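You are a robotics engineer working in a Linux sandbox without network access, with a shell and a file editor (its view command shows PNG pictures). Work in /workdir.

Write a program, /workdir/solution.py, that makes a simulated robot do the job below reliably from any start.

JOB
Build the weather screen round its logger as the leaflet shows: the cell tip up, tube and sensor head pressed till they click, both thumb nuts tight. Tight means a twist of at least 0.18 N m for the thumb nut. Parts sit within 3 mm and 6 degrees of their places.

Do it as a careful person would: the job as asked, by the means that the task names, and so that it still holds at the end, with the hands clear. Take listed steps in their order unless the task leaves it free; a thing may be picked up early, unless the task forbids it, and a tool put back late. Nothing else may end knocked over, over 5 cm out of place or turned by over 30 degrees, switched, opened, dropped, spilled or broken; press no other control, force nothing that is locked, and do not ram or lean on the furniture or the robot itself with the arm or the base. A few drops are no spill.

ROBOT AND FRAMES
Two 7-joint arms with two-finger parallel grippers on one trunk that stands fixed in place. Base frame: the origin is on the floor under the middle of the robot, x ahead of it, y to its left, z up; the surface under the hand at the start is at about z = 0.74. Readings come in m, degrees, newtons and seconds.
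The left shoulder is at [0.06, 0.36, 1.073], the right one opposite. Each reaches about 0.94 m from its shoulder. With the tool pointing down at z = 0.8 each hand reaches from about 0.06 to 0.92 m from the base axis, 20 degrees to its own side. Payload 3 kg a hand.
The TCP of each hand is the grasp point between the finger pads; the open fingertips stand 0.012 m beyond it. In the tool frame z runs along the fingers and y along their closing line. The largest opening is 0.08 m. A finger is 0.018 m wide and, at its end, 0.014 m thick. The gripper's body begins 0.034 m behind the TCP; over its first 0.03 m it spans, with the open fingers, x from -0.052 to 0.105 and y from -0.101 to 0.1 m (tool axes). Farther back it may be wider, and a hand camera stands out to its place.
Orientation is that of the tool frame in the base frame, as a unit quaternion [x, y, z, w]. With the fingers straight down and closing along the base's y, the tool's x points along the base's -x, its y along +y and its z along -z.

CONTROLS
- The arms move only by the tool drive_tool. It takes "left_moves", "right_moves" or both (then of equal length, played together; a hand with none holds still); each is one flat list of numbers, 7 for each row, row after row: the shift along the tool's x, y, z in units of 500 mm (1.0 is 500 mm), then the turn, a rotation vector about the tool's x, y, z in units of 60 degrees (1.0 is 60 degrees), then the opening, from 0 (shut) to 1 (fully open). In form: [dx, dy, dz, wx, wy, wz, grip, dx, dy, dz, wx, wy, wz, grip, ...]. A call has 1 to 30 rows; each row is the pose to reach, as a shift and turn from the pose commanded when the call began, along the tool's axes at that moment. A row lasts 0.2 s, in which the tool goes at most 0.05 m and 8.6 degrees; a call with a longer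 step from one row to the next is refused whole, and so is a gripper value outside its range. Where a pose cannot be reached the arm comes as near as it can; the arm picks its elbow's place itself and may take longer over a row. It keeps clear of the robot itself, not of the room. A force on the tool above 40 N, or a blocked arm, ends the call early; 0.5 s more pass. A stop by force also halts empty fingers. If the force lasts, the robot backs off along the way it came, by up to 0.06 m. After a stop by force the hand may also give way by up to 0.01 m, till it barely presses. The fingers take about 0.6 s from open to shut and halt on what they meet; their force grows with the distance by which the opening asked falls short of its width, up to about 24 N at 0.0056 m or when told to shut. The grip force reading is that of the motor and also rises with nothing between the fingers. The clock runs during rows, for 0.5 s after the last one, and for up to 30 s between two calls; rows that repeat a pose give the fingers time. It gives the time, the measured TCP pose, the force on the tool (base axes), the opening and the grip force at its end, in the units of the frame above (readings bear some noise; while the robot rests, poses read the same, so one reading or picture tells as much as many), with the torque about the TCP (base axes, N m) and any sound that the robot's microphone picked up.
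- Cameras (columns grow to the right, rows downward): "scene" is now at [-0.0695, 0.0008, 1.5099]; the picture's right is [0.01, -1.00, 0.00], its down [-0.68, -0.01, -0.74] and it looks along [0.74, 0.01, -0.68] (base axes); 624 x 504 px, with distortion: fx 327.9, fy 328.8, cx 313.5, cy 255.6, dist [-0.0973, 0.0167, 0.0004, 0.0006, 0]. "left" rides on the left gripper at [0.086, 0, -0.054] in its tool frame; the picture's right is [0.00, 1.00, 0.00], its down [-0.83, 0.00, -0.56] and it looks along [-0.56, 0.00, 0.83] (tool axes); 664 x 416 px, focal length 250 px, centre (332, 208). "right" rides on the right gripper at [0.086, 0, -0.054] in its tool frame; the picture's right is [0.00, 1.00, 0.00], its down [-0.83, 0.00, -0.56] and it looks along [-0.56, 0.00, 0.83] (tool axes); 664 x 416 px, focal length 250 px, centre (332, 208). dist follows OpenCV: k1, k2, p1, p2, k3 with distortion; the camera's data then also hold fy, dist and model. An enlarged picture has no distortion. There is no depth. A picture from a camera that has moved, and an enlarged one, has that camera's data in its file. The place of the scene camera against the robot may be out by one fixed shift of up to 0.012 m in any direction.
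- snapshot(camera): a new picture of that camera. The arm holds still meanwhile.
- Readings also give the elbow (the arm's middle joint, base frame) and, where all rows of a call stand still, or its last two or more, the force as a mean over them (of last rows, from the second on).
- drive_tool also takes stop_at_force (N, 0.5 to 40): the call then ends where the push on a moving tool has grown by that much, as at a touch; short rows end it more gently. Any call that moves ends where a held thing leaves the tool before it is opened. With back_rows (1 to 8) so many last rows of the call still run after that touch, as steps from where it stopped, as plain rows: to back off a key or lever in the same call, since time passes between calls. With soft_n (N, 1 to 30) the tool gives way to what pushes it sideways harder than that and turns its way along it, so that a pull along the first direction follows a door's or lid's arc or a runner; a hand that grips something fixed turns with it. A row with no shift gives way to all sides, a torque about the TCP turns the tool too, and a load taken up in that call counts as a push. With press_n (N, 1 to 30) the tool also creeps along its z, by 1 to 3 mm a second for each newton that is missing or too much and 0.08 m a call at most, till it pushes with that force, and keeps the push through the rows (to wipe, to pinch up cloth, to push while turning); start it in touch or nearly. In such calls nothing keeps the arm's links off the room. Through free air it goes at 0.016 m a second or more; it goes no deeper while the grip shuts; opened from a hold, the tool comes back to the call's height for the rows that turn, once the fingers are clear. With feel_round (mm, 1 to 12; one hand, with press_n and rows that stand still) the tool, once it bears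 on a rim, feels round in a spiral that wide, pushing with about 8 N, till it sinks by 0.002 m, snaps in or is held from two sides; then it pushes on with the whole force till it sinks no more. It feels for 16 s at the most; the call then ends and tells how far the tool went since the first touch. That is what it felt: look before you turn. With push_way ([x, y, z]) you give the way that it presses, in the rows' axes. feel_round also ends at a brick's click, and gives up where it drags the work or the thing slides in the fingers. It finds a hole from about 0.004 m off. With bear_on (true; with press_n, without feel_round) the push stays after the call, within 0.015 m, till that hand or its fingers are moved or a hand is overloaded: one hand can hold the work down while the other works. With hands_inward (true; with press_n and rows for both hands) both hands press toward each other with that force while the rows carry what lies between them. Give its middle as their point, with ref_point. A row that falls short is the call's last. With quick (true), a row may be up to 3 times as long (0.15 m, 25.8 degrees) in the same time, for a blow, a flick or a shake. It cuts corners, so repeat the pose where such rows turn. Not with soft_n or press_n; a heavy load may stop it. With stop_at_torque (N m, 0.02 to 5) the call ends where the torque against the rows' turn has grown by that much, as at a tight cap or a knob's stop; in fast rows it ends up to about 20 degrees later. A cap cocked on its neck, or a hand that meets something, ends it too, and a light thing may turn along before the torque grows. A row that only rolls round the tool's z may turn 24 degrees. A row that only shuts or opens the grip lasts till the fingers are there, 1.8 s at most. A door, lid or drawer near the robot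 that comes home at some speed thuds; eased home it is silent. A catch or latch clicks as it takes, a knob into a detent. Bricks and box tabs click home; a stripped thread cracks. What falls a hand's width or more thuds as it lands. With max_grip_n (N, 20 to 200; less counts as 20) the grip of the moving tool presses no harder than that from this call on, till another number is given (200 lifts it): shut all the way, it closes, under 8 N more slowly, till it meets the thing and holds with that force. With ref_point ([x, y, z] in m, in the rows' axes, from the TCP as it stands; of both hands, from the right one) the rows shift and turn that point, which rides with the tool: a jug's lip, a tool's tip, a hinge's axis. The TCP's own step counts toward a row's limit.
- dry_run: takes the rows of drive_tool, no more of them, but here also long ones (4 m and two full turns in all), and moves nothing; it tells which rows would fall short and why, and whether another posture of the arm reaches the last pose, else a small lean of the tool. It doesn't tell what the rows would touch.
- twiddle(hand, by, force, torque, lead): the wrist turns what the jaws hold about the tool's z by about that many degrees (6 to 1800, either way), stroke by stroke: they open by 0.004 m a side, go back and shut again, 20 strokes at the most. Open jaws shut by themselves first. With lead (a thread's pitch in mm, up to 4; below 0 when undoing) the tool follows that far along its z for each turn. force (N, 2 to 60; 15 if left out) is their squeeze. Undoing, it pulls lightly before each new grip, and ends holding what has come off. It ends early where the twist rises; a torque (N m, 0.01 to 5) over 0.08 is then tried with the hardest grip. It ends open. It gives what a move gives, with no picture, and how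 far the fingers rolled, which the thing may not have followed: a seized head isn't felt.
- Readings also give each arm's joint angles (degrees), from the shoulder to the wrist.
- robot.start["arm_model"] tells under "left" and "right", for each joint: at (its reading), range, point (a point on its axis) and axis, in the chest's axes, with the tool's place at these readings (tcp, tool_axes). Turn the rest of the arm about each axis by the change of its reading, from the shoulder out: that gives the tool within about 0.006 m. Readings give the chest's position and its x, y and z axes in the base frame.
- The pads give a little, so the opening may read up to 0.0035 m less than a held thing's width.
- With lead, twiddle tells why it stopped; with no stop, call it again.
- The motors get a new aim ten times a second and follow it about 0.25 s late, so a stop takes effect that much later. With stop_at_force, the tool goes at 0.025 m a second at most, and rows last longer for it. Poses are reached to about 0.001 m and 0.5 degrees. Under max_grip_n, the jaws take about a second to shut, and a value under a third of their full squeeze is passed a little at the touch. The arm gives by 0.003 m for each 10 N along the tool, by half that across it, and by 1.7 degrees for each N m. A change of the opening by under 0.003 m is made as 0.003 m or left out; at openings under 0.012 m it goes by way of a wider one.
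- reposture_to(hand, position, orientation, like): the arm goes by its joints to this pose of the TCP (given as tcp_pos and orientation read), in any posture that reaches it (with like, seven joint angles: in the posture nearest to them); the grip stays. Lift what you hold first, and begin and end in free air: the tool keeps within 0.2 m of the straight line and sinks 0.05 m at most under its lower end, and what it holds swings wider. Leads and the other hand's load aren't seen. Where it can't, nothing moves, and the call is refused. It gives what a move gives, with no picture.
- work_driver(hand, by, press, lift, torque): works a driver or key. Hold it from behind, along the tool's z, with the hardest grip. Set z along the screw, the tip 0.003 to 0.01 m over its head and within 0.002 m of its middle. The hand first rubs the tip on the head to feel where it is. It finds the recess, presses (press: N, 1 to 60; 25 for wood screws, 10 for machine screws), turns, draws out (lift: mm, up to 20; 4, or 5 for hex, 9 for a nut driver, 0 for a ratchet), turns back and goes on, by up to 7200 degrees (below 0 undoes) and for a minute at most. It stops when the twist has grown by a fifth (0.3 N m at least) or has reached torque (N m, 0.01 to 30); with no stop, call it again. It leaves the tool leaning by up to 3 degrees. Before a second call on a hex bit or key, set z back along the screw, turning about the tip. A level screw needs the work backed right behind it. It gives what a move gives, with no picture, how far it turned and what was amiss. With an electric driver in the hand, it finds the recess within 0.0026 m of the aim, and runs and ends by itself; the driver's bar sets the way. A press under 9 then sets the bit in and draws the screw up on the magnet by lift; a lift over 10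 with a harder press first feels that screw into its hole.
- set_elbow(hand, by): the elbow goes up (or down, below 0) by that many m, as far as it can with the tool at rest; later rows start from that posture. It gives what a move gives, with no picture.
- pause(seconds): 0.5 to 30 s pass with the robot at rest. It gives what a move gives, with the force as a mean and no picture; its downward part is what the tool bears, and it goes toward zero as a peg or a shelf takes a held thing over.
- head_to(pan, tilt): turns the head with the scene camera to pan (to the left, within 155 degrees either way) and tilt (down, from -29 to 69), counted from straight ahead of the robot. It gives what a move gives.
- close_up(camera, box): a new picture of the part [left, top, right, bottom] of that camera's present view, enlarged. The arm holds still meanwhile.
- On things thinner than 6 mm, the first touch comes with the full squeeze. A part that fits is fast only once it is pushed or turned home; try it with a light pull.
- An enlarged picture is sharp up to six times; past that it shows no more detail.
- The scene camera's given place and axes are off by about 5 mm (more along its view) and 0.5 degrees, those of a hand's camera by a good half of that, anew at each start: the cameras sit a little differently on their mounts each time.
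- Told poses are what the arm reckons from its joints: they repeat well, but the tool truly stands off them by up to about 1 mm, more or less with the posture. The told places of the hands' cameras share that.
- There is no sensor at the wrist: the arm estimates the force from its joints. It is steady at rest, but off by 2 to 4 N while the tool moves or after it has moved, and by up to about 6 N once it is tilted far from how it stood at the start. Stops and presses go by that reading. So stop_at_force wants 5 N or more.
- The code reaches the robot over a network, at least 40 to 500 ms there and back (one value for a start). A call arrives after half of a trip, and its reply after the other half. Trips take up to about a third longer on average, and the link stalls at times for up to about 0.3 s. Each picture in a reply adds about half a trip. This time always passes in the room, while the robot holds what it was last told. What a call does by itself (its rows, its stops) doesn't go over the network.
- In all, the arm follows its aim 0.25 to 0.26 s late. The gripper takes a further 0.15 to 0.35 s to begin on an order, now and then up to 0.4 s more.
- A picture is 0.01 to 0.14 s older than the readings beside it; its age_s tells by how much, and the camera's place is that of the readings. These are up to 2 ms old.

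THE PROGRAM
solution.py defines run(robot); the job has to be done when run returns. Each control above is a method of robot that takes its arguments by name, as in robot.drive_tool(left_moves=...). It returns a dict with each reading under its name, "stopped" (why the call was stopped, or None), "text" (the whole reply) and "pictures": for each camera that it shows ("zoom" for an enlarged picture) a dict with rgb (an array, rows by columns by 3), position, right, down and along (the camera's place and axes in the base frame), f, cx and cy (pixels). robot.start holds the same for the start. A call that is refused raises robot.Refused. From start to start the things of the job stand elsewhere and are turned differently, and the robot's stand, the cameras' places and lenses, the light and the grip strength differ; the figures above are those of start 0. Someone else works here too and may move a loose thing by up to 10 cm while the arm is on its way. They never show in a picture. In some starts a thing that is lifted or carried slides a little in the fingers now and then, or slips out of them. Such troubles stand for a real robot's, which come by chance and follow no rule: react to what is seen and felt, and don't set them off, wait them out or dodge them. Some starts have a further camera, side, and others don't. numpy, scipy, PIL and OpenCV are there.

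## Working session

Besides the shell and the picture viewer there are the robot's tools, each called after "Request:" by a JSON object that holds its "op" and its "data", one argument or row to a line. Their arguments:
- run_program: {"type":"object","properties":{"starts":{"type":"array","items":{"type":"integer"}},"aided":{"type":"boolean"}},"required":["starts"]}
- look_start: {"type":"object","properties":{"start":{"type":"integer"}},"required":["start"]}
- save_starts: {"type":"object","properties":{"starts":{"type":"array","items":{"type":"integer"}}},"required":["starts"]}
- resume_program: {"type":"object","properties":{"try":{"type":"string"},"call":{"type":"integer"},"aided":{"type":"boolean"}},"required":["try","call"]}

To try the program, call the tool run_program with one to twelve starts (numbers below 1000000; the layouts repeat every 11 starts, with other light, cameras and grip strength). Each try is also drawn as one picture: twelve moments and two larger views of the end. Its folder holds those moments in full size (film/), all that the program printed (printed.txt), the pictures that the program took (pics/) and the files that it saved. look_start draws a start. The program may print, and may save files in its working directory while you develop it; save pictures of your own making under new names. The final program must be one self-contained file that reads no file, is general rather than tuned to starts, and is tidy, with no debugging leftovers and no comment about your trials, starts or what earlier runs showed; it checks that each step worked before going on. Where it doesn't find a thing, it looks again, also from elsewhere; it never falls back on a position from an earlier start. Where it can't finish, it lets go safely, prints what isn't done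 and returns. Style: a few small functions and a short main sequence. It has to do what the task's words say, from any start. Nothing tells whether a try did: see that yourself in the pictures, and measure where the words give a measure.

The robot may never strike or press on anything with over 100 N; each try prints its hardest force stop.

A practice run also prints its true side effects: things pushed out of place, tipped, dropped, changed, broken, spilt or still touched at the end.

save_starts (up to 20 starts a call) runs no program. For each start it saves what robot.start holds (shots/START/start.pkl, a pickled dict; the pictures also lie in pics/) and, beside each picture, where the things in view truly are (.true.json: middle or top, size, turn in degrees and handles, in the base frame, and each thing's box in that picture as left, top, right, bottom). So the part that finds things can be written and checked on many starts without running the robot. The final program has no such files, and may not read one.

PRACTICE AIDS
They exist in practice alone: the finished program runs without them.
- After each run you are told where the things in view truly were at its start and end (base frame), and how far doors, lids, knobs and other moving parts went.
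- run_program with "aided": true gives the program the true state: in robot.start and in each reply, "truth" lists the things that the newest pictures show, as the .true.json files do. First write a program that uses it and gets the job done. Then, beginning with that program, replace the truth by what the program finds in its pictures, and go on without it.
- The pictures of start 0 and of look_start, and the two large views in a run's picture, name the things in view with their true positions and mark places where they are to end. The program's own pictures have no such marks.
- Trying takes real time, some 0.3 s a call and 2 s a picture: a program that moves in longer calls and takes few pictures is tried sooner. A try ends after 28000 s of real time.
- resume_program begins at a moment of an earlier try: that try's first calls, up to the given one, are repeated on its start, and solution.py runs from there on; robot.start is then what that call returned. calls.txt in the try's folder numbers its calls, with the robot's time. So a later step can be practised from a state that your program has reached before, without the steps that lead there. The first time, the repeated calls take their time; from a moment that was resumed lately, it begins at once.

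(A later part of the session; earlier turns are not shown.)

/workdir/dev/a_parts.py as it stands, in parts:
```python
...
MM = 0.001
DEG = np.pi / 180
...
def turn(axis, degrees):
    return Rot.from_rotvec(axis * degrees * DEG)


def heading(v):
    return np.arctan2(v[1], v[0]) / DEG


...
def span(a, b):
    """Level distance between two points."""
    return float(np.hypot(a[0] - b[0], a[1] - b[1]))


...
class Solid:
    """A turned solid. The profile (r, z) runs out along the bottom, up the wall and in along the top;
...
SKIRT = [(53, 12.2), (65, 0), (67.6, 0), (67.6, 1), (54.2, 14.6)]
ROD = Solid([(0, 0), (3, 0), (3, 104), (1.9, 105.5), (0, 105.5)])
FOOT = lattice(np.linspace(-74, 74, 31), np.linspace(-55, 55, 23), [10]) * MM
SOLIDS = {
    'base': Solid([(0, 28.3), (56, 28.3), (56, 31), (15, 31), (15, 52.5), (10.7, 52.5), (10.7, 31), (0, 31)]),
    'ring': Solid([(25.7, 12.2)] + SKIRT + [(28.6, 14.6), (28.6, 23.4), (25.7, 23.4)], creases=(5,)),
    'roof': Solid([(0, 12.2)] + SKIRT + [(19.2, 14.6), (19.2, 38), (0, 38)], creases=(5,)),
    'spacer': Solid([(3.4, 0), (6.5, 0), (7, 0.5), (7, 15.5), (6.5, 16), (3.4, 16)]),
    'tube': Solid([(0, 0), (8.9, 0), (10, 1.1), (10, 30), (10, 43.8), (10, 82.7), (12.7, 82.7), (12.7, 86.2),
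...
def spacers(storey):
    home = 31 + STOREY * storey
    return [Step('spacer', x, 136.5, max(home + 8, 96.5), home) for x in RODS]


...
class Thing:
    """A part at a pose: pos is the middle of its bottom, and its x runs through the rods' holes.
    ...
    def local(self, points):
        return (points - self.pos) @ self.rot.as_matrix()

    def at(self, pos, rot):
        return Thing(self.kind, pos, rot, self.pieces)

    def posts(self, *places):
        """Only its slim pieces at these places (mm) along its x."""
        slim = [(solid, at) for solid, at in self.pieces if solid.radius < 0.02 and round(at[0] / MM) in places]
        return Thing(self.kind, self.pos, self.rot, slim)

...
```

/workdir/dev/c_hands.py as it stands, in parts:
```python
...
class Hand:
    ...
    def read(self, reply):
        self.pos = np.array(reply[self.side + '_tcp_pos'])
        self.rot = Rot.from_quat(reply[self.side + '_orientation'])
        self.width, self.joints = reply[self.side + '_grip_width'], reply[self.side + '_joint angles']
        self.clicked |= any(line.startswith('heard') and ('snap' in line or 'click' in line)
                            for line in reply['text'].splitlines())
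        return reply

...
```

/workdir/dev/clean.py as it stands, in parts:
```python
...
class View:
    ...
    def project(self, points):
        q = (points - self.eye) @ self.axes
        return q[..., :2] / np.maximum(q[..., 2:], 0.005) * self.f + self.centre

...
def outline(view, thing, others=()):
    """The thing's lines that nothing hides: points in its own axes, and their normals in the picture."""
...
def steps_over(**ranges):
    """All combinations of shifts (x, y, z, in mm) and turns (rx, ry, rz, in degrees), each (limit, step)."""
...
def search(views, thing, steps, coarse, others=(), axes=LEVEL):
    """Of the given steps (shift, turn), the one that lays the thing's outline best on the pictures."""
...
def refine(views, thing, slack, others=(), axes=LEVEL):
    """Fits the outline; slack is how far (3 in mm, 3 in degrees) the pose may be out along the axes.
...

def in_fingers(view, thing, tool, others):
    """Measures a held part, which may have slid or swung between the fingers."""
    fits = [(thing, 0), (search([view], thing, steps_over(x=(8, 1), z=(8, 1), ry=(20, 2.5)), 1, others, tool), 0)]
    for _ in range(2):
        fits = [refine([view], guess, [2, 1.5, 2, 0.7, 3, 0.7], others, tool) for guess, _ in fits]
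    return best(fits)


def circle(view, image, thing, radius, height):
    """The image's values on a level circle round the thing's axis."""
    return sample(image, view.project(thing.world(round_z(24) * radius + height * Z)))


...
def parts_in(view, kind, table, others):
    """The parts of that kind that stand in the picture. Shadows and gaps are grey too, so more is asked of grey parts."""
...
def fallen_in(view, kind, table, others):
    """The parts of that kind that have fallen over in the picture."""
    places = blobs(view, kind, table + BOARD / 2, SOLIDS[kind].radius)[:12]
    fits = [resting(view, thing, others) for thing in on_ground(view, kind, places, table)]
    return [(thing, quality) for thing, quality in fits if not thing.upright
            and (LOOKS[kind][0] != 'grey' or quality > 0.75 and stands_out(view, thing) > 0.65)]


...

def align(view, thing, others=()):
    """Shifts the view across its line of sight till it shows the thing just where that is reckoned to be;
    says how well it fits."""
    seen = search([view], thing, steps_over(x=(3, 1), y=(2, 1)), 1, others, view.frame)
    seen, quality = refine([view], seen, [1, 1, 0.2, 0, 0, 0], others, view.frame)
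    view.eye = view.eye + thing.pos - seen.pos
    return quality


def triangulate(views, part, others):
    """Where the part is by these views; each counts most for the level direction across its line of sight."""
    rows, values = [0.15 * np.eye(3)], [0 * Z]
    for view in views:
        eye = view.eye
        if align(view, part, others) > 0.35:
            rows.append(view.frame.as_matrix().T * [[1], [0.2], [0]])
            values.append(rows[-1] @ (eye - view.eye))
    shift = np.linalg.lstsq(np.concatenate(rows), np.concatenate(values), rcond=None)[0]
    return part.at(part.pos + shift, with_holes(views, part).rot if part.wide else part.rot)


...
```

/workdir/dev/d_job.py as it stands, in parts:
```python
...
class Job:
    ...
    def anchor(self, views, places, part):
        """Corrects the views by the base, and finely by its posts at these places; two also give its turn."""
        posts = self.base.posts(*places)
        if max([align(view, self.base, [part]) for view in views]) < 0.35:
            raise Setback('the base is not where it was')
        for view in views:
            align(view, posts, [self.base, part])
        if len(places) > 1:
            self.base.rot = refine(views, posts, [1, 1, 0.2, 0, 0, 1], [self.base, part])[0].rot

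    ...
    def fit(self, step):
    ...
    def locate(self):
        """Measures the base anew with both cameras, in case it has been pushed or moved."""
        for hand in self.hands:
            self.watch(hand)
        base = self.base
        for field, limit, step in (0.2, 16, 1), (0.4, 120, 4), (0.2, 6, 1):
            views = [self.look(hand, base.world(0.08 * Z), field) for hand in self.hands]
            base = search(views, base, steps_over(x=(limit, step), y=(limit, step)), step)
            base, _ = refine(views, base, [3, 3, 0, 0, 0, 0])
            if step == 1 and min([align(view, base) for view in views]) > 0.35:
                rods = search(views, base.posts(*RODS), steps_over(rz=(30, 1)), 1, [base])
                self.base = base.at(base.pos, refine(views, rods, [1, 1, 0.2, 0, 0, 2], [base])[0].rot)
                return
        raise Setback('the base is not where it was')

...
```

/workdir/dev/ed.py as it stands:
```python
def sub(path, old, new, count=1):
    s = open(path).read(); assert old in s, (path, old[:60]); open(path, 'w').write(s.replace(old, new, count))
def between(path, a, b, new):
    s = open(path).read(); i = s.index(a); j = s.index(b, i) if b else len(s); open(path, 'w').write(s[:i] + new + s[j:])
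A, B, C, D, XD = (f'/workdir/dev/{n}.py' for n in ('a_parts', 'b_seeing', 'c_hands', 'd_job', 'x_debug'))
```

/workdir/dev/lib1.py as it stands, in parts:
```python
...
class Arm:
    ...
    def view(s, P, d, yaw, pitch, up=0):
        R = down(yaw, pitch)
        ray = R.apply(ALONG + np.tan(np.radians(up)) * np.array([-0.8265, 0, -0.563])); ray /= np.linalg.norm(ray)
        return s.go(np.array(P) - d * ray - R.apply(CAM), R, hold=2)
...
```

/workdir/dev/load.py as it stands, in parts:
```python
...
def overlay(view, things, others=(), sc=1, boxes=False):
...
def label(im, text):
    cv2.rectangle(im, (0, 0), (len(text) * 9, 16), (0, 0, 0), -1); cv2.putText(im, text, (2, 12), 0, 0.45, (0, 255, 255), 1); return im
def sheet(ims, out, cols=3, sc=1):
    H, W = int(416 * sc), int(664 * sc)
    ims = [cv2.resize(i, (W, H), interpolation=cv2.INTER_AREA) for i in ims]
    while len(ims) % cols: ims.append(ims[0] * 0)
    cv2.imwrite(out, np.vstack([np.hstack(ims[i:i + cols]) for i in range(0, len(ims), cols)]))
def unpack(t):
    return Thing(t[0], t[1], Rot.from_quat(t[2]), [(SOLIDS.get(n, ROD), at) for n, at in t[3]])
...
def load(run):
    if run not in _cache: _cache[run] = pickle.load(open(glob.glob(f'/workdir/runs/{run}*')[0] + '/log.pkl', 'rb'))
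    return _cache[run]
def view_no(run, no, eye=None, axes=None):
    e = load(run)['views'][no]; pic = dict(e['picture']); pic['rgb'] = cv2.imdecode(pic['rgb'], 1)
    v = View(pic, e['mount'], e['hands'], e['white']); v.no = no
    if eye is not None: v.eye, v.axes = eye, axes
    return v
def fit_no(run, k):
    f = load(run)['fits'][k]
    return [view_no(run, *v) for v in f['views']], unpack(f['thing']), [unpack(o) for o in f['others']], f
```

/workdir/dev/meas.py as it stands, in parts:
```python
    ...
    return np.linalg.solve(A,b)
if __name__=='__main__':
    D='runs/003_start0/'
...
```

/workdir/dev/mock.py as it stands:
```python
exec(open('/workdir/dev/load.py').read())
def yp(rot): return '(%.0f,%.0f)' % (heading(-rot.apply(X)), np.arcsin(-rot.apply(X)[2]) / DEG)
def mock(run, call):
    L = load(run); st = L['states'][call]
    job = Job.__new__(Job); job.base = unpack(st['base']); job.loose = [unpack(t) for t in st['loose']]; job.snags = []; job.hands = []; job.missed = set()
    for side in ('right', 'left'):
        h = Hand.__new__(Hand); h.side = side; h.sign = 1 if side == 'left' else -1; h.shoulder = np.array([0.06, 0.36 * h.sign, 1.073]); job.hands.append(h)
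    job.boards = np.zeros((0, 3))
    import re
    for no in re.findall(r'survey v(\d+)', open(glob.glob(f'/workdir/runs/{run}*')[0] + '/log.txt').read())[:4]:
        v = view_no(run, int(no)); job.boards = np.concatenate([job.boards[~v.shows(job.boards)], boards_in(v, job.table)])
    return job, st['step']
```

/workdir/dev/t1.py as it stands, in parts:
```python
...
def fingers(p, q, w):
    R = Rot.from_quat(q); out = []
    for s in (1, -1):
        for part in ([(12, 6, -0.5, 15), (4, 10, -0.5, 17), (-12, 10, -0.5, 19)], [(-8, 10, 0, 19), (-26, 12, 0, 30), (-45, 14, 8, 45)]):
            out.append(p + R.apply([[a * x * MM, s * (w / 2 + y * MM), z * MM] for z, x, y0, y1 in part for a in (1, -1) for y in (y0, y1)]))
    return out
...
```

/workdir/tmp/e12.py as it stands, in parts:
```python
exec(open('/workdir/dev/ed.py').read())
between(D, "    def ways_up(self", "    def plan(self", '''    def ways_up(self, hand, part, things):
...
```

```bash
cd /workdir && f() { awk "/STEP $2 /{p=1} /STEP $(($2+1)) /{p=0} p" runs/$1/log.txt | grep -v " align q\|height_of\|anchor q" | sed 's/\["stopped.*//' | cut -c1-150 | tr -s ' ' | head -$3; }; f 039_start69 0 20; f 039_start73 0 20; f 039_start76 16 10; f 039_start72 19 40 | grep -v in_fingers; f 039_start70 19 40 | grep -v in_fingers
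```

```text
 60.8 STEP 0 Step(kind='spacer', x=-43, mouth=136.5, leave=96.5, home=31.0) call 41 q3 [-63, -43]
 60.8 plan spacer [ 693.8 -171. 749.2] tilt [0. 0.] yaw 0.0 ('right', '(-0,10)', '(-0,10)')
 65.4 wound left [ 67.2 -3.8 -48.3 135.2 15.2 28.2 -39.8]
 67.5 unwound left [ 27.8 -2.5 -8.8 135. 19.8 28.8 -43. ]
 69.8 wound right [ 91.6 -16.9 -77.1 136.7 -10.2 28.7 -25.3]
 72.1 unwound right [ 42.2 -4.3 -27.2 136.4 18.5 29.6 -45.9]
 77.5 fit8 v[15] standing q=0.84 spacer [ 692.1 -172.2 750.5] tilt [0. 0.] yaw 0.0
 80.8 lower 17.3 -> 17.6
 88.4 fit9 v[16] in_fingers q=0.77 spacer [773.3 25.1 888.6] tilt [-3.7 -0.1] yaw 0.4
 88.4 fit10 v[16] in_fingers q=0.82 spacer [773.9 25.1 888.7] tilt [-9.2 -0.2] yaw 0.4
 88.4 fit11 v[16] in_fingers q=0.84 spacer [773.9 25.1 888.6] tilt [-8.9 -0.2] yaw 0.4
 88.4 fit12 v[16] in_fingers q=0.79 spacer [773.9 25.1 888.7] tilt [-9.4 -0.2] yaw 0.4
 88.4 sight: shift [ 0. -0.1 -0.9] in base [-43.4 -0.4 147.7] dyaw -82.8 w 12.9
 93.3 slowmove right [774.1 22.7 906.7] ['#58 [-2.7 -1.3 -0.5] [ 0.2 -0.2 0.3]', '#59 [-2.6 -1.2 -0.2] [ 0.1 -0.3 0.3]', '#60 [-2.8 -2.3 -0.4] [
 93.3 fit19 v[18] in_fingers q=0.89 spacer [771.4 22.8 889.1] tilt [5. 0.] yaw 0.2
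 93.3 fit20 v[18] in_fingers q=0.91 spacer [771.5 22.9 889.1] tilt [ 5. -0.2] yaw 0.2
 93.3 fit21 v[18] in_fingers q=0.91 spacer [771.5 22.9 889.1] tilt [ 5.2 -0. ] yaw 0.2
 93.3 fit22 v[18] in_fingers q=0.91 spacer [771.5 22.9 889.1] tilt [ 5.2 -0.2] yaw 0.2
 93.3 sight: shift [-0.2 0.2 -0.3] in base [-41. -2.9 147.9] dyaw -83.0 w 12.9
 95.2 fit29 v[20] in_fingers q=0.78 spacer [773.6 25. 890.4] tilt [1.6 0.1] yaw 0.4
 71.4 STEP 0 Step(kind='spacer', x=-43, mouth=136.5, leave=96.5, home=31.0) call 41 q3 [-68, -46]
 71.4 plan spacer [ 707.1 -154. 749.5] tilt [0. 0.] yaw 0.0 ('right', '(32,10)', '(-0,10)')
 76.5 wound left [ 75.2 -11.7 -56.8 140. 0.9 27. -29.6]
 78.7 unwound left [ 33.1 -6.6 -14.3 139.6 17.6 28.3 -41.7]
 81.3 wound right [ 90. -25.5 -74.8 139.8 -26.3 30. -12.3]
 83.8 unwound right [ 39.5 -7.9 -22.9 140.5 15.8 28.1 -42.1]
 89.4 fit6 v[15] standing q=0.86 spacer [ 705.7 -154.9 750.6] tilt [0. 0.] yaw 0.0
 93.6 lower 17.5 -> 17.3
 102.3 fit7 v[16] in_fingers q=0.89 spacer [740.7 33.3 889.3] tilt [-3.1 -0.1] yaw -32.0
 102.3 fit8 v[16] in_fingers q=0.84 spacer [741.5 33.3 889.2] tilt [-9.2 -0.1] yaw -32.3
 102.3 fit9 v[16] in_fingers q=0.81 spacer [741.4 33.3 889.2] tilt [-9.1 -0.1] yaw -32.3
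 102.3 fit10 v[16] in_fingers q=0.80 spacer [741.3 33.3 889.3] tilt [-9.5 -0.2] yaw -32.3
 102.3 sight: shift [ 1.4 -0.5 -0.5] in base [-42.4 1. 148.4] dyaw 51.5 w 12.5
 105.2 fit17 v[18] in_fingers q=0.79 spacer [740.9 33.4 889.3] tilt [-0.5 -0.2] yaw -31.9
 105.2 fit18 v[18] in_fingers q=0.86 spacer [741.2 33.5 889.2] tilt [-0.7 -0.2] yaw -31.9
 105.2 fit19 v[18] in_fingers q=0.78 spacer [740.9 33.4 889.4] tilt [-0.6 -0.2] yaw -31.9
 105.2 fit20 v[18] in_fingers q=0.78 spacer [740.9 33.4 889.4] tilt [-0.6 -0.2] yaw -31.9
 105.2 sight: shift [-0. 0.2 0.2] in base [-42.9 0.5 148.5] dyaw 51.8 w 12.5
 111.5 lower 9.2 -> 9.3
 113.5 #64 right [743.4 33.6 884. ] w 12.5 F [0.3, -2.0, -1.6] 
 581.8 STEP 16 Step(kind='spacer', x=43, mouth=136.5, leave=112.2, home=104.2) call 389 q3 [-36, -25]
 581.8 plan spacer [ 630.3 -383.6 748.7] tilt [0. 0.] yaw 0.0 ('right', '(-0,10)', '(40,10)')
 591.9 fit288 v[93] standing q=0.90 spacer [ 629.3 -383.2 749.6] tilt [0. 0.] yaw 0.0
 595.2 lower 16.6 -> 16.3
 603.4 fit289 v[94] in_fingers q=0.91 spacer [739.7 -62.1 888.9] tilt [-2.3 -2.1] yaw 40.1
 603.4 fit290 v[94] in_fingers q=0.85 spacer [740.3 -61.6 888.9] tilt [-7. -6.4] yaw 40.0
 603.4 fit291 v[94] in_fingers q=0.85 spacer [740.2 -61.6 888.9] tilt [-6.7 -6.1] yaw 40.0
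 603.4 fit292 v[94] in_fingers q=0.88 spacer [740.3 -61.5 888.9] tilt [-7. -6.5] yaw 40.0
 603.4 sight: shift [0.4 0.8 0.6] in base [ 42.5 -0.3 148.1] dyaw -47.9 w 12.3
 605.6 fit299 v[96] in_fingers q=0.88 spacer [739.9 -61.9 889.4] tilt [-0.4 0.2] yaw 40.4
 770.8 STEP 19 Step(kind='nut', x=43, mouth=136.5, leave=129, home=129) call 457 q3 [-33, -23]
 770.8 plan nut [ 879.4 -363.3 747.9] tilt [0. 0.] yaw 0.0 ('right', '(-0,15)', '(-0,15)')
 778.1 fit355 v[110] standing q=0.77 nut [ 879.5 -362.7 748.5] tilt [0. 0.] yaw 0.0
 782.3 lower 19.2 -> 19.2
 791.7 sight: shift [-2. 0.5 3.2] in base [ 42.4 -2.5 151.6] dyaw 79.9 w 24.1
 794.4 sight: shift [-0.4 -0.3 -0.2] in base [ 42.9 0.1 148.4] dyaw 79.8 w 24.1
 799.3 lower 8.5 -> 3.9
 803.4 sight: shift [ 0. -0.1 0.1] in base [ 42.8 0.2 148.3] dyaw 79.8 w 24.1
 808.5 lower 9.1 -> 4.0
 811.2 #482 right [797.4 -61.5 906.7] w 24.1 F [-1.7, 2.2, 1.6] ['stopped in row 10 (right hand): it sank and bears again, or is held from two side
 811.2 press 10 {'feel_round': 3} [-1.8 -0.7 -5.9]
 812.4 lower 1.7 -> 0.0
 815.1 height 0.5
 703.3 STEP 19 Step(kind='nut', x=43, mouth=136.5, leave=129, home=129) call 464 q3 [-25, -14]
 703.3 plan nut [ 892.8 -343.3 748.5] tilt [0. 0.] yaw 0.0 ('right', '(-0,20)', '(-0,20)')
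 710.2 fit365 v[114] standing q=0.82 nut [ 891.9 -342.4 749.1] tilt [0. 0.] yaw 0.0
 713.8 lower 18.9 -> 18.7
 722.8 sight: shift [-2.8 0.8 1.4] in base [ 42.5 -2. 149.3] dyaw 78.4 w 23.7
 724.9 sight: shift [-0. -0.2 -0.2] in base [ 42.9 -0.1 148.4] dyaw 78.5 w 23.7
 729.2 lower 9.0 -> 5.3
 732.9 sight: shift [ 2.2 0.1 -0.8] in base [ 43.2 2.3 147.9] dyaw 78.0 w 23.7
 737.2 lower 9.0 -> 9.6
 738.2 lower 1.9 -> 1.3
 740.7 height 0.2
```

```bash
cd /workdir && cat dev/load.py | head -40; awk '$1>802 && $1<804' runs/039_start72/log.txt | cut -c1-110; awk '$1>724 && $1<725' runs/039_start70/log.txt | cut -c1-110
```

```text
for f in ('a_parts', 'b_seeing', 'c_hands', 'd_job'): exec(compile(open(f'/workdir/dev/{f}.py').read(), f, 'exec'))
import pickle, json, glob, time, sys, os
np.set_printoptions(precision=1, suppress=True, linewidth=200)
def overlay(view, things, others=(), sc=1, boxes=False):
    im = cv2.resize(view.picture['rgb'][..., ::-1], None, fx=sc, fy=sc, interpolation=cv2.INTER_CUBIC).copy()
    if boxes:
        for pos, rot, bs in view.hands:
            for b in bs:
                c = pos + rot.apply(np.array(list(itertools.product(*b.T))))
                if ((c - view.eye) @ view.axes[:, 2]).min() > 0.01:
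                    cv2.polylines(im, [cv2.convexHull((view.project(c) * sc).astype(np.int32))], True, (255, 128, 0), 1)
    for k, t in enumerate(things):
        local, n = outline(view, t, list(others) + [o for o in things if o is not t])
        for u, v in view.project(t.world(local)):
            cv2.circle(im, (int(((u + .5) * sc - .5) * 16), int(((v + .5) * sc - .5) * 16)), 14, (0, 160, 0) if t.kind == 'base' else (0, 0, 255), -1, cv2.LINE_AA, 4)
    return cv2.rotate(im, cv2.ROTATE_180)
def label(im, text):
    cv2.rectangle(im, (0, 0), (len(text) * 9, 16), (0, 0, 0), -1); cv2.putText(im, text, (2, 12), 0, 0.45, (0, 255, 255), 1); return im
def sheet(ims, out, cols=3, sc=1):
    H, W = int(416 * sc), int(664 * sc)
    ims = [cv2.resize(i, (W, H), interpolation=cv2.INTER_AREA) for i in ims]
    while len(ims) % cols: ims.append(ims[0] * 0)
    cv2.imwrite(out, np.vstack([np.hstack(ims[i:i + cols]) for i in range(0, len(ims), cols)]))
def unpack(t):
    return Thing(t[0], t[1], Rot.from_quat(t[2]), [(SOLIDS.get(n, ROD), at) for n, at in t[3]])
_cache = {}
def load(run):
    if run not in _cache: _cache[run] = pickle.load(open(glob.glob(f'/workdir/runs/{run}*')[0] + '/log.pkl', 'rb'))
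    return _cache[run]
def view_no(run, no, eye=None, axes=None):
    e = load(run)['views'][no]; pic = dict(e['picture']); pic['rgb'] = cv2.imdecode(pic['rgb'], 1)
    v = View(pic, e['mount'], e['hands'], e['white']); v.no = no
    if eye is not None: v.eye, v.axes = eye, axes
    return v
def fit_no(run, k):
    f = load(run)['fits'][k]
    return [view_no(run, *v) for v in f['views']], unpack(f['thing']), [unpack(o) for o in f['others']], f
 803.4   fit376 v[115] in_fingers q=0.94 nut [798.6 -61.  887. ] tilt [ 0.2 -0.1] yaw -0.2
 803.4   fit377 v[115] in_fingers q=0.94 nut [798.6 -61.  886.9] tilt [ 0.2 -0.1] yaw -0.2
 803.4   fit378 v[115] in_fingers q=0.94 nut [798.6 -61.  886.9] tilt [ 0.2 -0.2] yaw -0.2
 803.4   fit379 v[115] in_fingers q=0.94 nut [798.6 -61.  886.9] tilt [ 0.2 -0.2] yaw -0.2
 803.4   fit380 v[115] align q=0.50 base [787.5 -18.6 739.9] tilt [0. 0.] yaw -80.0
 803.4   fit381 v[116] align q=0.57 base [788.5 -19.  741. ] tilt [0. 0.] yaw -80.0
 803.4   fit382 v[115] align q=0.85 base [789.  -19.1 741.4] tilt [0. 0.] yaw -80.0
 803.4   fit383 v[116] align q=0.00 base [790.  -17.1 740. ] tilt [0. 0.] yaw -80.0
 803.4   fit384 v[115] align q=0.94 nut [799.6 -60.6 887.6] tilt [ 0.2 -0.2] yaw -0.2
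 803.4   fit385 v[116] align q=0.81 nut [797.9 -62.8 889. ] tilt [ 0.2 -0.2] yaw -0.2
 803.4   sight: shift [ 0.  -0.1  0.1] in base [ 42.8   0.2 148.3] dyaw 79.8 w 24.1
 724.9   fit376 v[117] in_fingers q=0.88 nut [754.2 -55.7 887.7] tilt [0.1 0.1] yaw 0.0
 724.9   fit377 v[117] in_fingers q=0.89 nut [754.2 -55.7 887.7] tilt [0.1 0.1] yaw -0.0
 724.9   fit378 v[117] in_fingers q=0.96 nut [754.2 -55.7 887.7] tilt [ 0.1 -0. ] yaw 0.0
 724.9   fit379 v[117] in_fingers q=0.95 nut [754.2 -55.7 887.7] tilt [ 0.1 -0.1] yaw -0.0
 724.9   fit380 v[117] align q=0.49 base [743.3 -12.8 740.8] tilt [0. 0.] yaw -78.5
 724.9   fit381 v[118] align q=0.73 base [742.7 -12.2 740.1] tilt [0. 0.] yaw -78.5
 724.9   fit382 v[117] align q=0.85 base [742.3 -13.2 739.8] tilt [0. 0.] yaw -78.5
 724.9   fit383 v[118] align q=0.00 base [743.  -11.5 739.2] tilt [0. 0.] yaw -78.5
 724.9   fit384 v[117] align q=0.95 nut [753.6 -54.4 887.3] tilt [ 0.1 -0. ] yaw 0.0
 724.9   fit385 v[118] align q=0.78 nut [752.3 -56.2 888.4] tilt [ 0.1 -0. ] yaw 0.0
 724.9   sight: shift [-0.  -0.2 -0.2] in base [ 42.9  -0.1 148.4] dyaw 78.5 w 23.7
```

```bash
cd /workdir && cat > tmp/t4.py <<'E'
exec(open('/workdir/dev/load.py').read())
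ims = []
for run, k in ('039_start72', 382), ('039_start72', 381):
    views, t, others, f = fit_no(run, k); ims.append(label(overlay(views[0], [t], others), f'{run} {k}'))
for run, k in ('039_start73', 7), ('039_start73', 9):
    views, t, others, f = fit_no(run, k); v = views[0]
    im = overlay(v, [t], others, sc=3); u = (np.array([664, 416]) - v.project(t.middle)) * 3
    im = (255 * (im / 255.) ** 0.6).astype(np.uint8)
    ims.append(label(cv2.getRectSubPix(im, (830, 520), tuple(u)), f'{run} {k}'))
sheet(ims, '/workdir/tmp/a.png', 2, 0.9)
E
python tmp/t4.py
```

```text
(no output)
```

View /workdir/tmp/a.png

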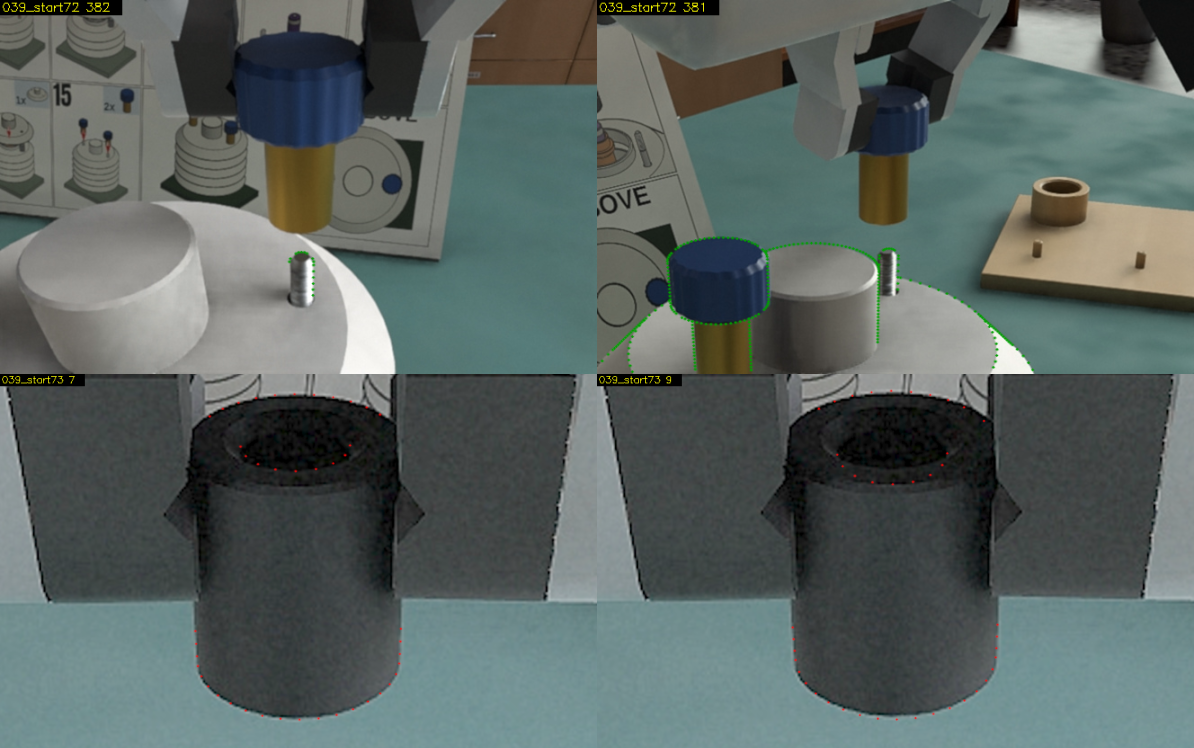

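```bash
cd /workdir && nproc && cat > tmp/t5.py <<'E'
exec(open('/workdir/dev/load.py').read())
from multiprocessing import Pool
cv2.setNumThreads(1)
OUT = [(6.5, 0), (7, 0.5), (7, 15.5), (6.5, 16)]
V = {
 'old': Solid([(3.4, 0)] + OUT + [(3.4, 16)]),
 'nobore': Solid([(0, 0)] + OUT + [(0, 16)]),
 'nobore_c3': Solid([(0, 0)] + OUT + [(0, 16)], creases=(3,)),
 'nobore_c4': Solid([(0, 0)] + OUT + [(0, 16)], creases=(4,)),
 'sink_c4': Solid([(4.6, 0)] + OUT + [(4.6, 16), (3.4, 14.8), (3.4, 1.2)], creases=(4,)),
}
def one(d):
    run = os.path.basename(d); L = load(run); res = []; last = None
    for k, f in enumerate(L['fits']):
        if f['why'] == 'in_fingers' and f['thing'][0] == 'spacer' and L['fits'][k - 1]['why'] in ('standing', 'toppled'):
            v = view_no(run, *f['views'][0]); t = unpack(f['start']); others = [unpack(o) for o in f['others']]
            tool = min(v.hands, key=lambda h: span(h[0], t.pos))[1]; row = []
            for name, s in V.items():
                SOLIDS['spacer'] = s; g = Thing('spacer', t.pos, t.rot)
                r, q = in_fingers(v, g, tool, others); r2, q2 = in_fingers(v, r, tool, others)
                tl = lambda r: tool.inv().apply((r.rot * t.rot.inv()).as_rotvec())[1] / DEG
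                row.append([tl(r), tl(r2), q, *(turn(Z, heading(-tool.apply(X))).inv().apply(r.pos - t.pos) / MM)])
            res.append(row)
    return np.array(res)
if __name__ == '__main__':
    ds = sorted(glob.glob('/workdir/runs/039_*'))
    R = Pool(4).map(one, ds); A = np.concatenate(R)
    for i, name in enumerate(V):
        print(name, 'tilt pct', np.percentile(A[:, i, 0], [0, 5, 50, 95, 100]), 'again', np.percentile(A[:, i, 1], [0, 5, 50, 95, 100]), 'q', np.percentile(A[:, i, 2], [0, 5, 50]) * 100, 'shift', np.median(A[:, i, 3:], 0), A[:, i, 3:].std(0))
E
time python tmp/t5.py
```

```text
2
old tilt pct [-9.8 -3.6 -2.9 -1.5  1.7] again [-9.8 -3.6 -2.9 -1.5  1.7] q [76.2 79.8 90.4] shift [0.3 0.1 0.1] [0.4 0.4 0.3]
nobore tilt pct [-3.5 -1.2 -0.7  0.1  4.2] again [-3.7 -1.3 -0.7  0.1  4. ] q [ 80.6  93.9 100. ] shift [-0.3  0.1  0.2] [0.3 0.4 0.3]
nobore_c3 tilt pct [-1.1  0.3  3.2  5.9  7.8] again [-1.   0.3  3.2  6.9  8.9] q [58.7 70.  86.7] shift [-1.3  0.1  0.6] [0.7 0.5 0.4]
nobore_c4 tilt pct [-3.7 -3.2 -0.2  4.6  4.9] again [-3.7 -3.2 -0.2  4.6  4.9] q [61.4 75.8 85.9] shift [-0.4  0.1  0.4] [0.8 0.4 0.4]
sink_c4 tilt pct [-3.8 -3.1  0.1  0.4  0.8] again [-3.8 -3.2  0.1  0.4  0.8] q [53.6 67.6 81.8] shift [-0.5  0.1  0.3] [0.4 0.4 0.3]
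real	1m18.774s
user	2m27.486s
sys	0m4.446s
```

```bash
cd /workdir && cat > tmp/t6.py <<'E'
exec(open('/workdir/dev/load.py').read())
from multiprocessing import Pool
import re
cv2.setNumThreads(1)
OUT = [(6.5, 0), (7, 0.5), (7, 15.5), (6.5, 16)]
V = {'old': Solid([(3.4, 0)] + OUT + [(3.4, 16)]), 'new': Solid([(0, 0)] + OUT + [(0, 16)])}
def one(d):
    run = os.path.basename(d); L = load(run); text = open(d + '/log.txt').read(); out = []; qs = [[], []]
    base = unpack(list(L['states'].values())[0]['base'])
    for no in re.findall(r'survey v(\d+)', text)[:8 if '038' in run else 4]:
        v = view_no(run, int(no)); res = []
        for name, s in V.items():
            SOLIDS['spacer'] = s
            found = parts_in(v, 'spacer', base.pos[2], [base]) + (fallen_in(v, 'spacer', base.pos[2], [base]) if '038' in run else [])
            keep = []
            for t, q in sorted(found, key=lambda f: -f[1]):
                if all(span(t.middle, k.middle) > 0.01 for k, _ in keep): keep.append((t, q))
            res.append(keep); qs[len(res) - 1] += [q for t, q in keep]
        for i in 0, 1:
            for t, q in res[i]:
                if not any(span(t.middle, k.middle) < 0.004 and k.upright == t.upright for k, _ in res[1 - i]):
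                    out.append(f"v{no} only {list(V)[i]} {'up' if t.upright else 'ly'} {(t.middle * 1000).round()} q{q:.2f}")
    return run, np.percentile(qs[0], [0, 50]) * 100, np.percentile(qs[1], [0, 50]) * 100, out
if __name__ == '__main__':
    for r in Pool(2).imap(one, sorted(glob.glob('/workdir/runs/03[89]_*'))): print(*r, flush=True)
E
time timeout 570 python tmp/t6.py
```

```text
038_start56 [88.5 95.9] [100. 100.] []
038_start58 [87.2 94.6] [100. 100.] []
038_start59 [86.8 94.6] [ 96.9 100. ] []
038_start60 [88.5 93.2] [100. 100.] []
038_start61 [89.7 93.9] [ 76.6 100. ] ['v13 only new ly [730.  45. 747.] q0.77']
038_start64 [89.7 95.9] [100. 100.] []
039_start68 [89.7 91.9] [100. 100.] []
039_start69 [87.2 92.6] [ 93.8 100. ] []
039_start70 [90.5 95.3] [100. 100.] []
039_start71 [85.9 92.9] [ 89.2 100. ] []
039_start72 [80.8 94.6] [ 90.8 100. ] []
039_start73 [91.9 94.6] [100. 100.] []
039_start74 [91.  93.2] [100. 100.] []
039_start75 [89.7 95.9] [100. 100.] []
039_start76 [91.9 96.6] [100. 100.] []
039_start77 [89.7 93.2] [100. 100.] []
039_start78 [89.7 95.3] [100. 100.] []
real	2m52.048s
user	5m28.664s
sys	0m2.304s
```

```bash
cd /workdir && python - <<'E'
exec(open('dev/ed.py').read())
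sub(A, "Solid([(3.4, 0), (6.5, 0), (7, 0.5), (7, 15.5), (6.5, 16), (3.4, 16)])", "Solid([(0, 0), (6.5, 0), (7, 0.5), (7, 15.5), (6.5, 16), (0, 16)])")
sub(A, "[(0, 0), (3, 0), (3, 104),", "[(0, 0), (3, 0), (3, 88), (3, 104),")
sub(A, "max(home + 8, 96.5)", "max(home + 14, 96.5)")
sub(B, "quality > 0.75 and stands_out", "quality > 0.8 and stands_out")
between(B, 'def in_fingers(', 'def circle(', '''def in_fingers(view, thing, tool, others):
    """Measures a held part, which may have slid or swung between the fingers."""
    fits = [(thing, 0), (search([view], thing, steps_over(x=(8, 1), z=(8, 1), ry=(20, 2.5)), 1, others, tool), 0)]
    for _ in range(2):
        fits = [refine([view], guess, [2, 1.5, 2, 0.7, 3, 0.7], others, tool) for guess, _ in fits]
    stayed, slid = fits
    return slid if slid[1] > stayed[1] + 0.05 else stayed


''')
E
cat > tmp/t7.py <<'E'
exec(open('/workdir/dev/load.py').read())
import re
for d in sorted(glob.glob('/workdir/runs/039_*')):
    run = os.path.basename(d); L = load(run); text = open(d + '/log.txt').read()
    seg = text[text.rindex('STEP 19'):text.index('STEP 20')]; out = []
    for m in re.finditer(r'fit(\d+) v\[(\d+)\] in_fingers.*\n.*in_fingers.*\n.*in_fingers.*\n.*in_fingers.*\n(?:.*align.*\n)+.*in base (\[.*?\]).*\n(.*)', seg):
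        f = L['fits'][int(m[1])]; views = [view_no(run, int(m[2]) + i) for i in (0, 1)]
        part, base = unpack(f['start']), unpack(f['others'][0]); tool = min(views[0].hands, key=lambda h: span(h[0], part.pos))[1]
        part, q = in_fingers(views[0], part, tool, [base]); off = part.pos - views[0].eye
        [align(v, base, [part]) for v in views]; qs = [align(v, base.posts(43), [base, part]) for v in views]
        p = triangulate(views, part.at(views[0].eye + off, part.rot), [base])
        old = np.array(m[3][1:-1].split(), float)
        out.append(f'{(base.local(p.pos) * 1000 - old)[:2]} q{qs[1]:.1f} n{len(outline(views[1], base.posts(43), [base, part])[0])}' + (' ' + m[4][-10:] if 'lower' in m[4] else ''))
    print(run[-2:], *out, sep=' | ')
E
python tmp/t7.py; for r in 039_start69 039_start71; do timeout 500 python tmp/pl.py $r & done; wait
```

```text
68 | [0. 0.] q1.0 n35 8.7 -> 8.9
69 | [-0.1  0.7] q0.8 n35
70 | [-0.4 -0.2] q0.0 n24 | [-0.8 -2.6] q0.0 n24 9.0 -> 9.6
71 | [-0.   1.5] q1.0 n35
72 | [0.1 0.1] q0.0 n25 | [-0.  -0.1] q0.0 n25 9.1 -> 4.0
73 | [0.1 0. ] q1.0 n35 8.5 -> 8.1
74 | [ 0. -0.] q0.9 n35 .1 -> 10.6
75 | [-0.   0.1] q1.0 n35 9.0 -> 9.3
76 | [-0. -0.] q0.9 n35 9.0 -> 8.6
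77 | [-0.7 -2.4] q0.0 n22 9.3 -> 9.1
78 | [ 0.1 -0.5] q1.0 n35 .2 -> 10.8
039_start71 | 23s | 2337 | 8ri (32,15)(36,15)>(32,10)(36,10) | 15sp (0,15)(-48,15)>(0,15)(0,15) | 16sp (0,10)(48,10)>(0,10)(0,10) | 16sp (0,10)(40,10)>(0,10)(0,10)
039_start69 | 24s | 2290 | 0sp (0,10)(0,10)>(-8,15)(0,15) | 1sp (0,10)(0,10)>(-8,15)(0,15) | 3sp (0,15)(0,15)>(-8,15)(0,15) | 4sp (0,10)(0,10)>(-8,15)(0,15) | 6sp (0,10)(0,10)>(-8,15)(0,15) | 7sp (-8,10)(0,10)>(-8,15)(0,15) | 9sp (0,10)(0,10)>(-8,15)(0,15) | 10sp (-8,10)(0,10)>(-8,15)(0,15) | 15sp (0,10)(56,10)>(0,15)(-8,15) | 15sp (0,20)(48,20)>(0,10)(-8,10) | 16sp (0,15)(40,15)>(0,15)(-8,15)
```

```bash
cd /workdir && python - <<'E'
exec(open('dev/ed.py').read())
between(B, 'def align(', 'def triangulate(', '''def align(view, thing, others=()):
    """Shifts the view across its line of sight till it shows the thing just where that is reckoned to be;
    says whether it shows there."""
    eye = view.eye
    view.eye = eye + thing.pos - search([view], thing, steps_over(x=(3, 1), y=(2, 1)), 1, others, view.frame).pos
    seen, quality = refine([view], thing, [1, 1, 0.2, 0, 0, 0], others, view.frame)
    view.eye = view.eye + thing.pos - seen.pos if quality > 0.35 else eye
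    return quality > 0.35


''')
sub(B, "if align(view, part, others) > 0.35:", "if align(view, part, others):")
sub(D, "if max([align(view, self.base, [part]) for view in views]) < 0.35:", "if not any([align(view, self.base, [part]) for view in views]):")
sub(D, "min([align(view, base) for view in views]) > 0.35:", "all([align(view, base) for view in views]):")
E
python tmp/t7.py; cat runs/039_*/log.txt | grep "align q" | awk '{print $6, $5}' | sed 's/q=//' | python -c "
import sys, collections, numpy as np
d = collections.defaultdict(list)
for l in sys.stdin: k, q = l.split(); d[k].append(float(q))
for k, v in d.items(): print(k, len(v), np.histogram(v, [0, .01, .2, .3, .35, .4, .5, 1.01])[0])"
```

```text
68 | [0. 0.] q1.0 n35 8.7 -> 8.9
69 | [-0.2  0.6] q1.0 n35
70 | [-0.4 -0.3] q1.0 n24 | [-0.8 -2.7] q1.0 n24 9.0 -> 9.6
71 | [-0.   1.5] q1.0 n35
72 | [-0.1  0.1] q1.0 n25 | [-0.1  0.1] q1.0 n25 9.1 -> 4.0
73 | [-0.2 -0.1] q1.0 n35 8.5 -> 8.1
74 | [-0. -0.] q1.0 n35 .1 -> 10.6
75 | [-0.   0.1] q1.0 n35 9.0 -> 9.3
76 | [-0.2 -0.2] q1.0 n35 9.0 -> 8.6
77 | [-0.9 -3.3] q1.0 n22 9.3 -> 9.1
78 | [ 0.1 -0.5] q1.0 n35 .2 -> 10.8
base 1574 [  43    0    4    5   20  128 1374]
spacer 370 [ 28   0   0   0   0   5 337]
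ring 100 [  0   0   0   0   0   0 100]
tube 26 [ 0  0  0  0  0  0 26]
cell 26 [ 0  0  0  0  0  2 24]
head 22 [ 0  0  0  0  0  0 22]
roof 28 [ 0  0  0  0  0  0 28]
nut 64 [ 0  0  0  0  0  0 64]
```

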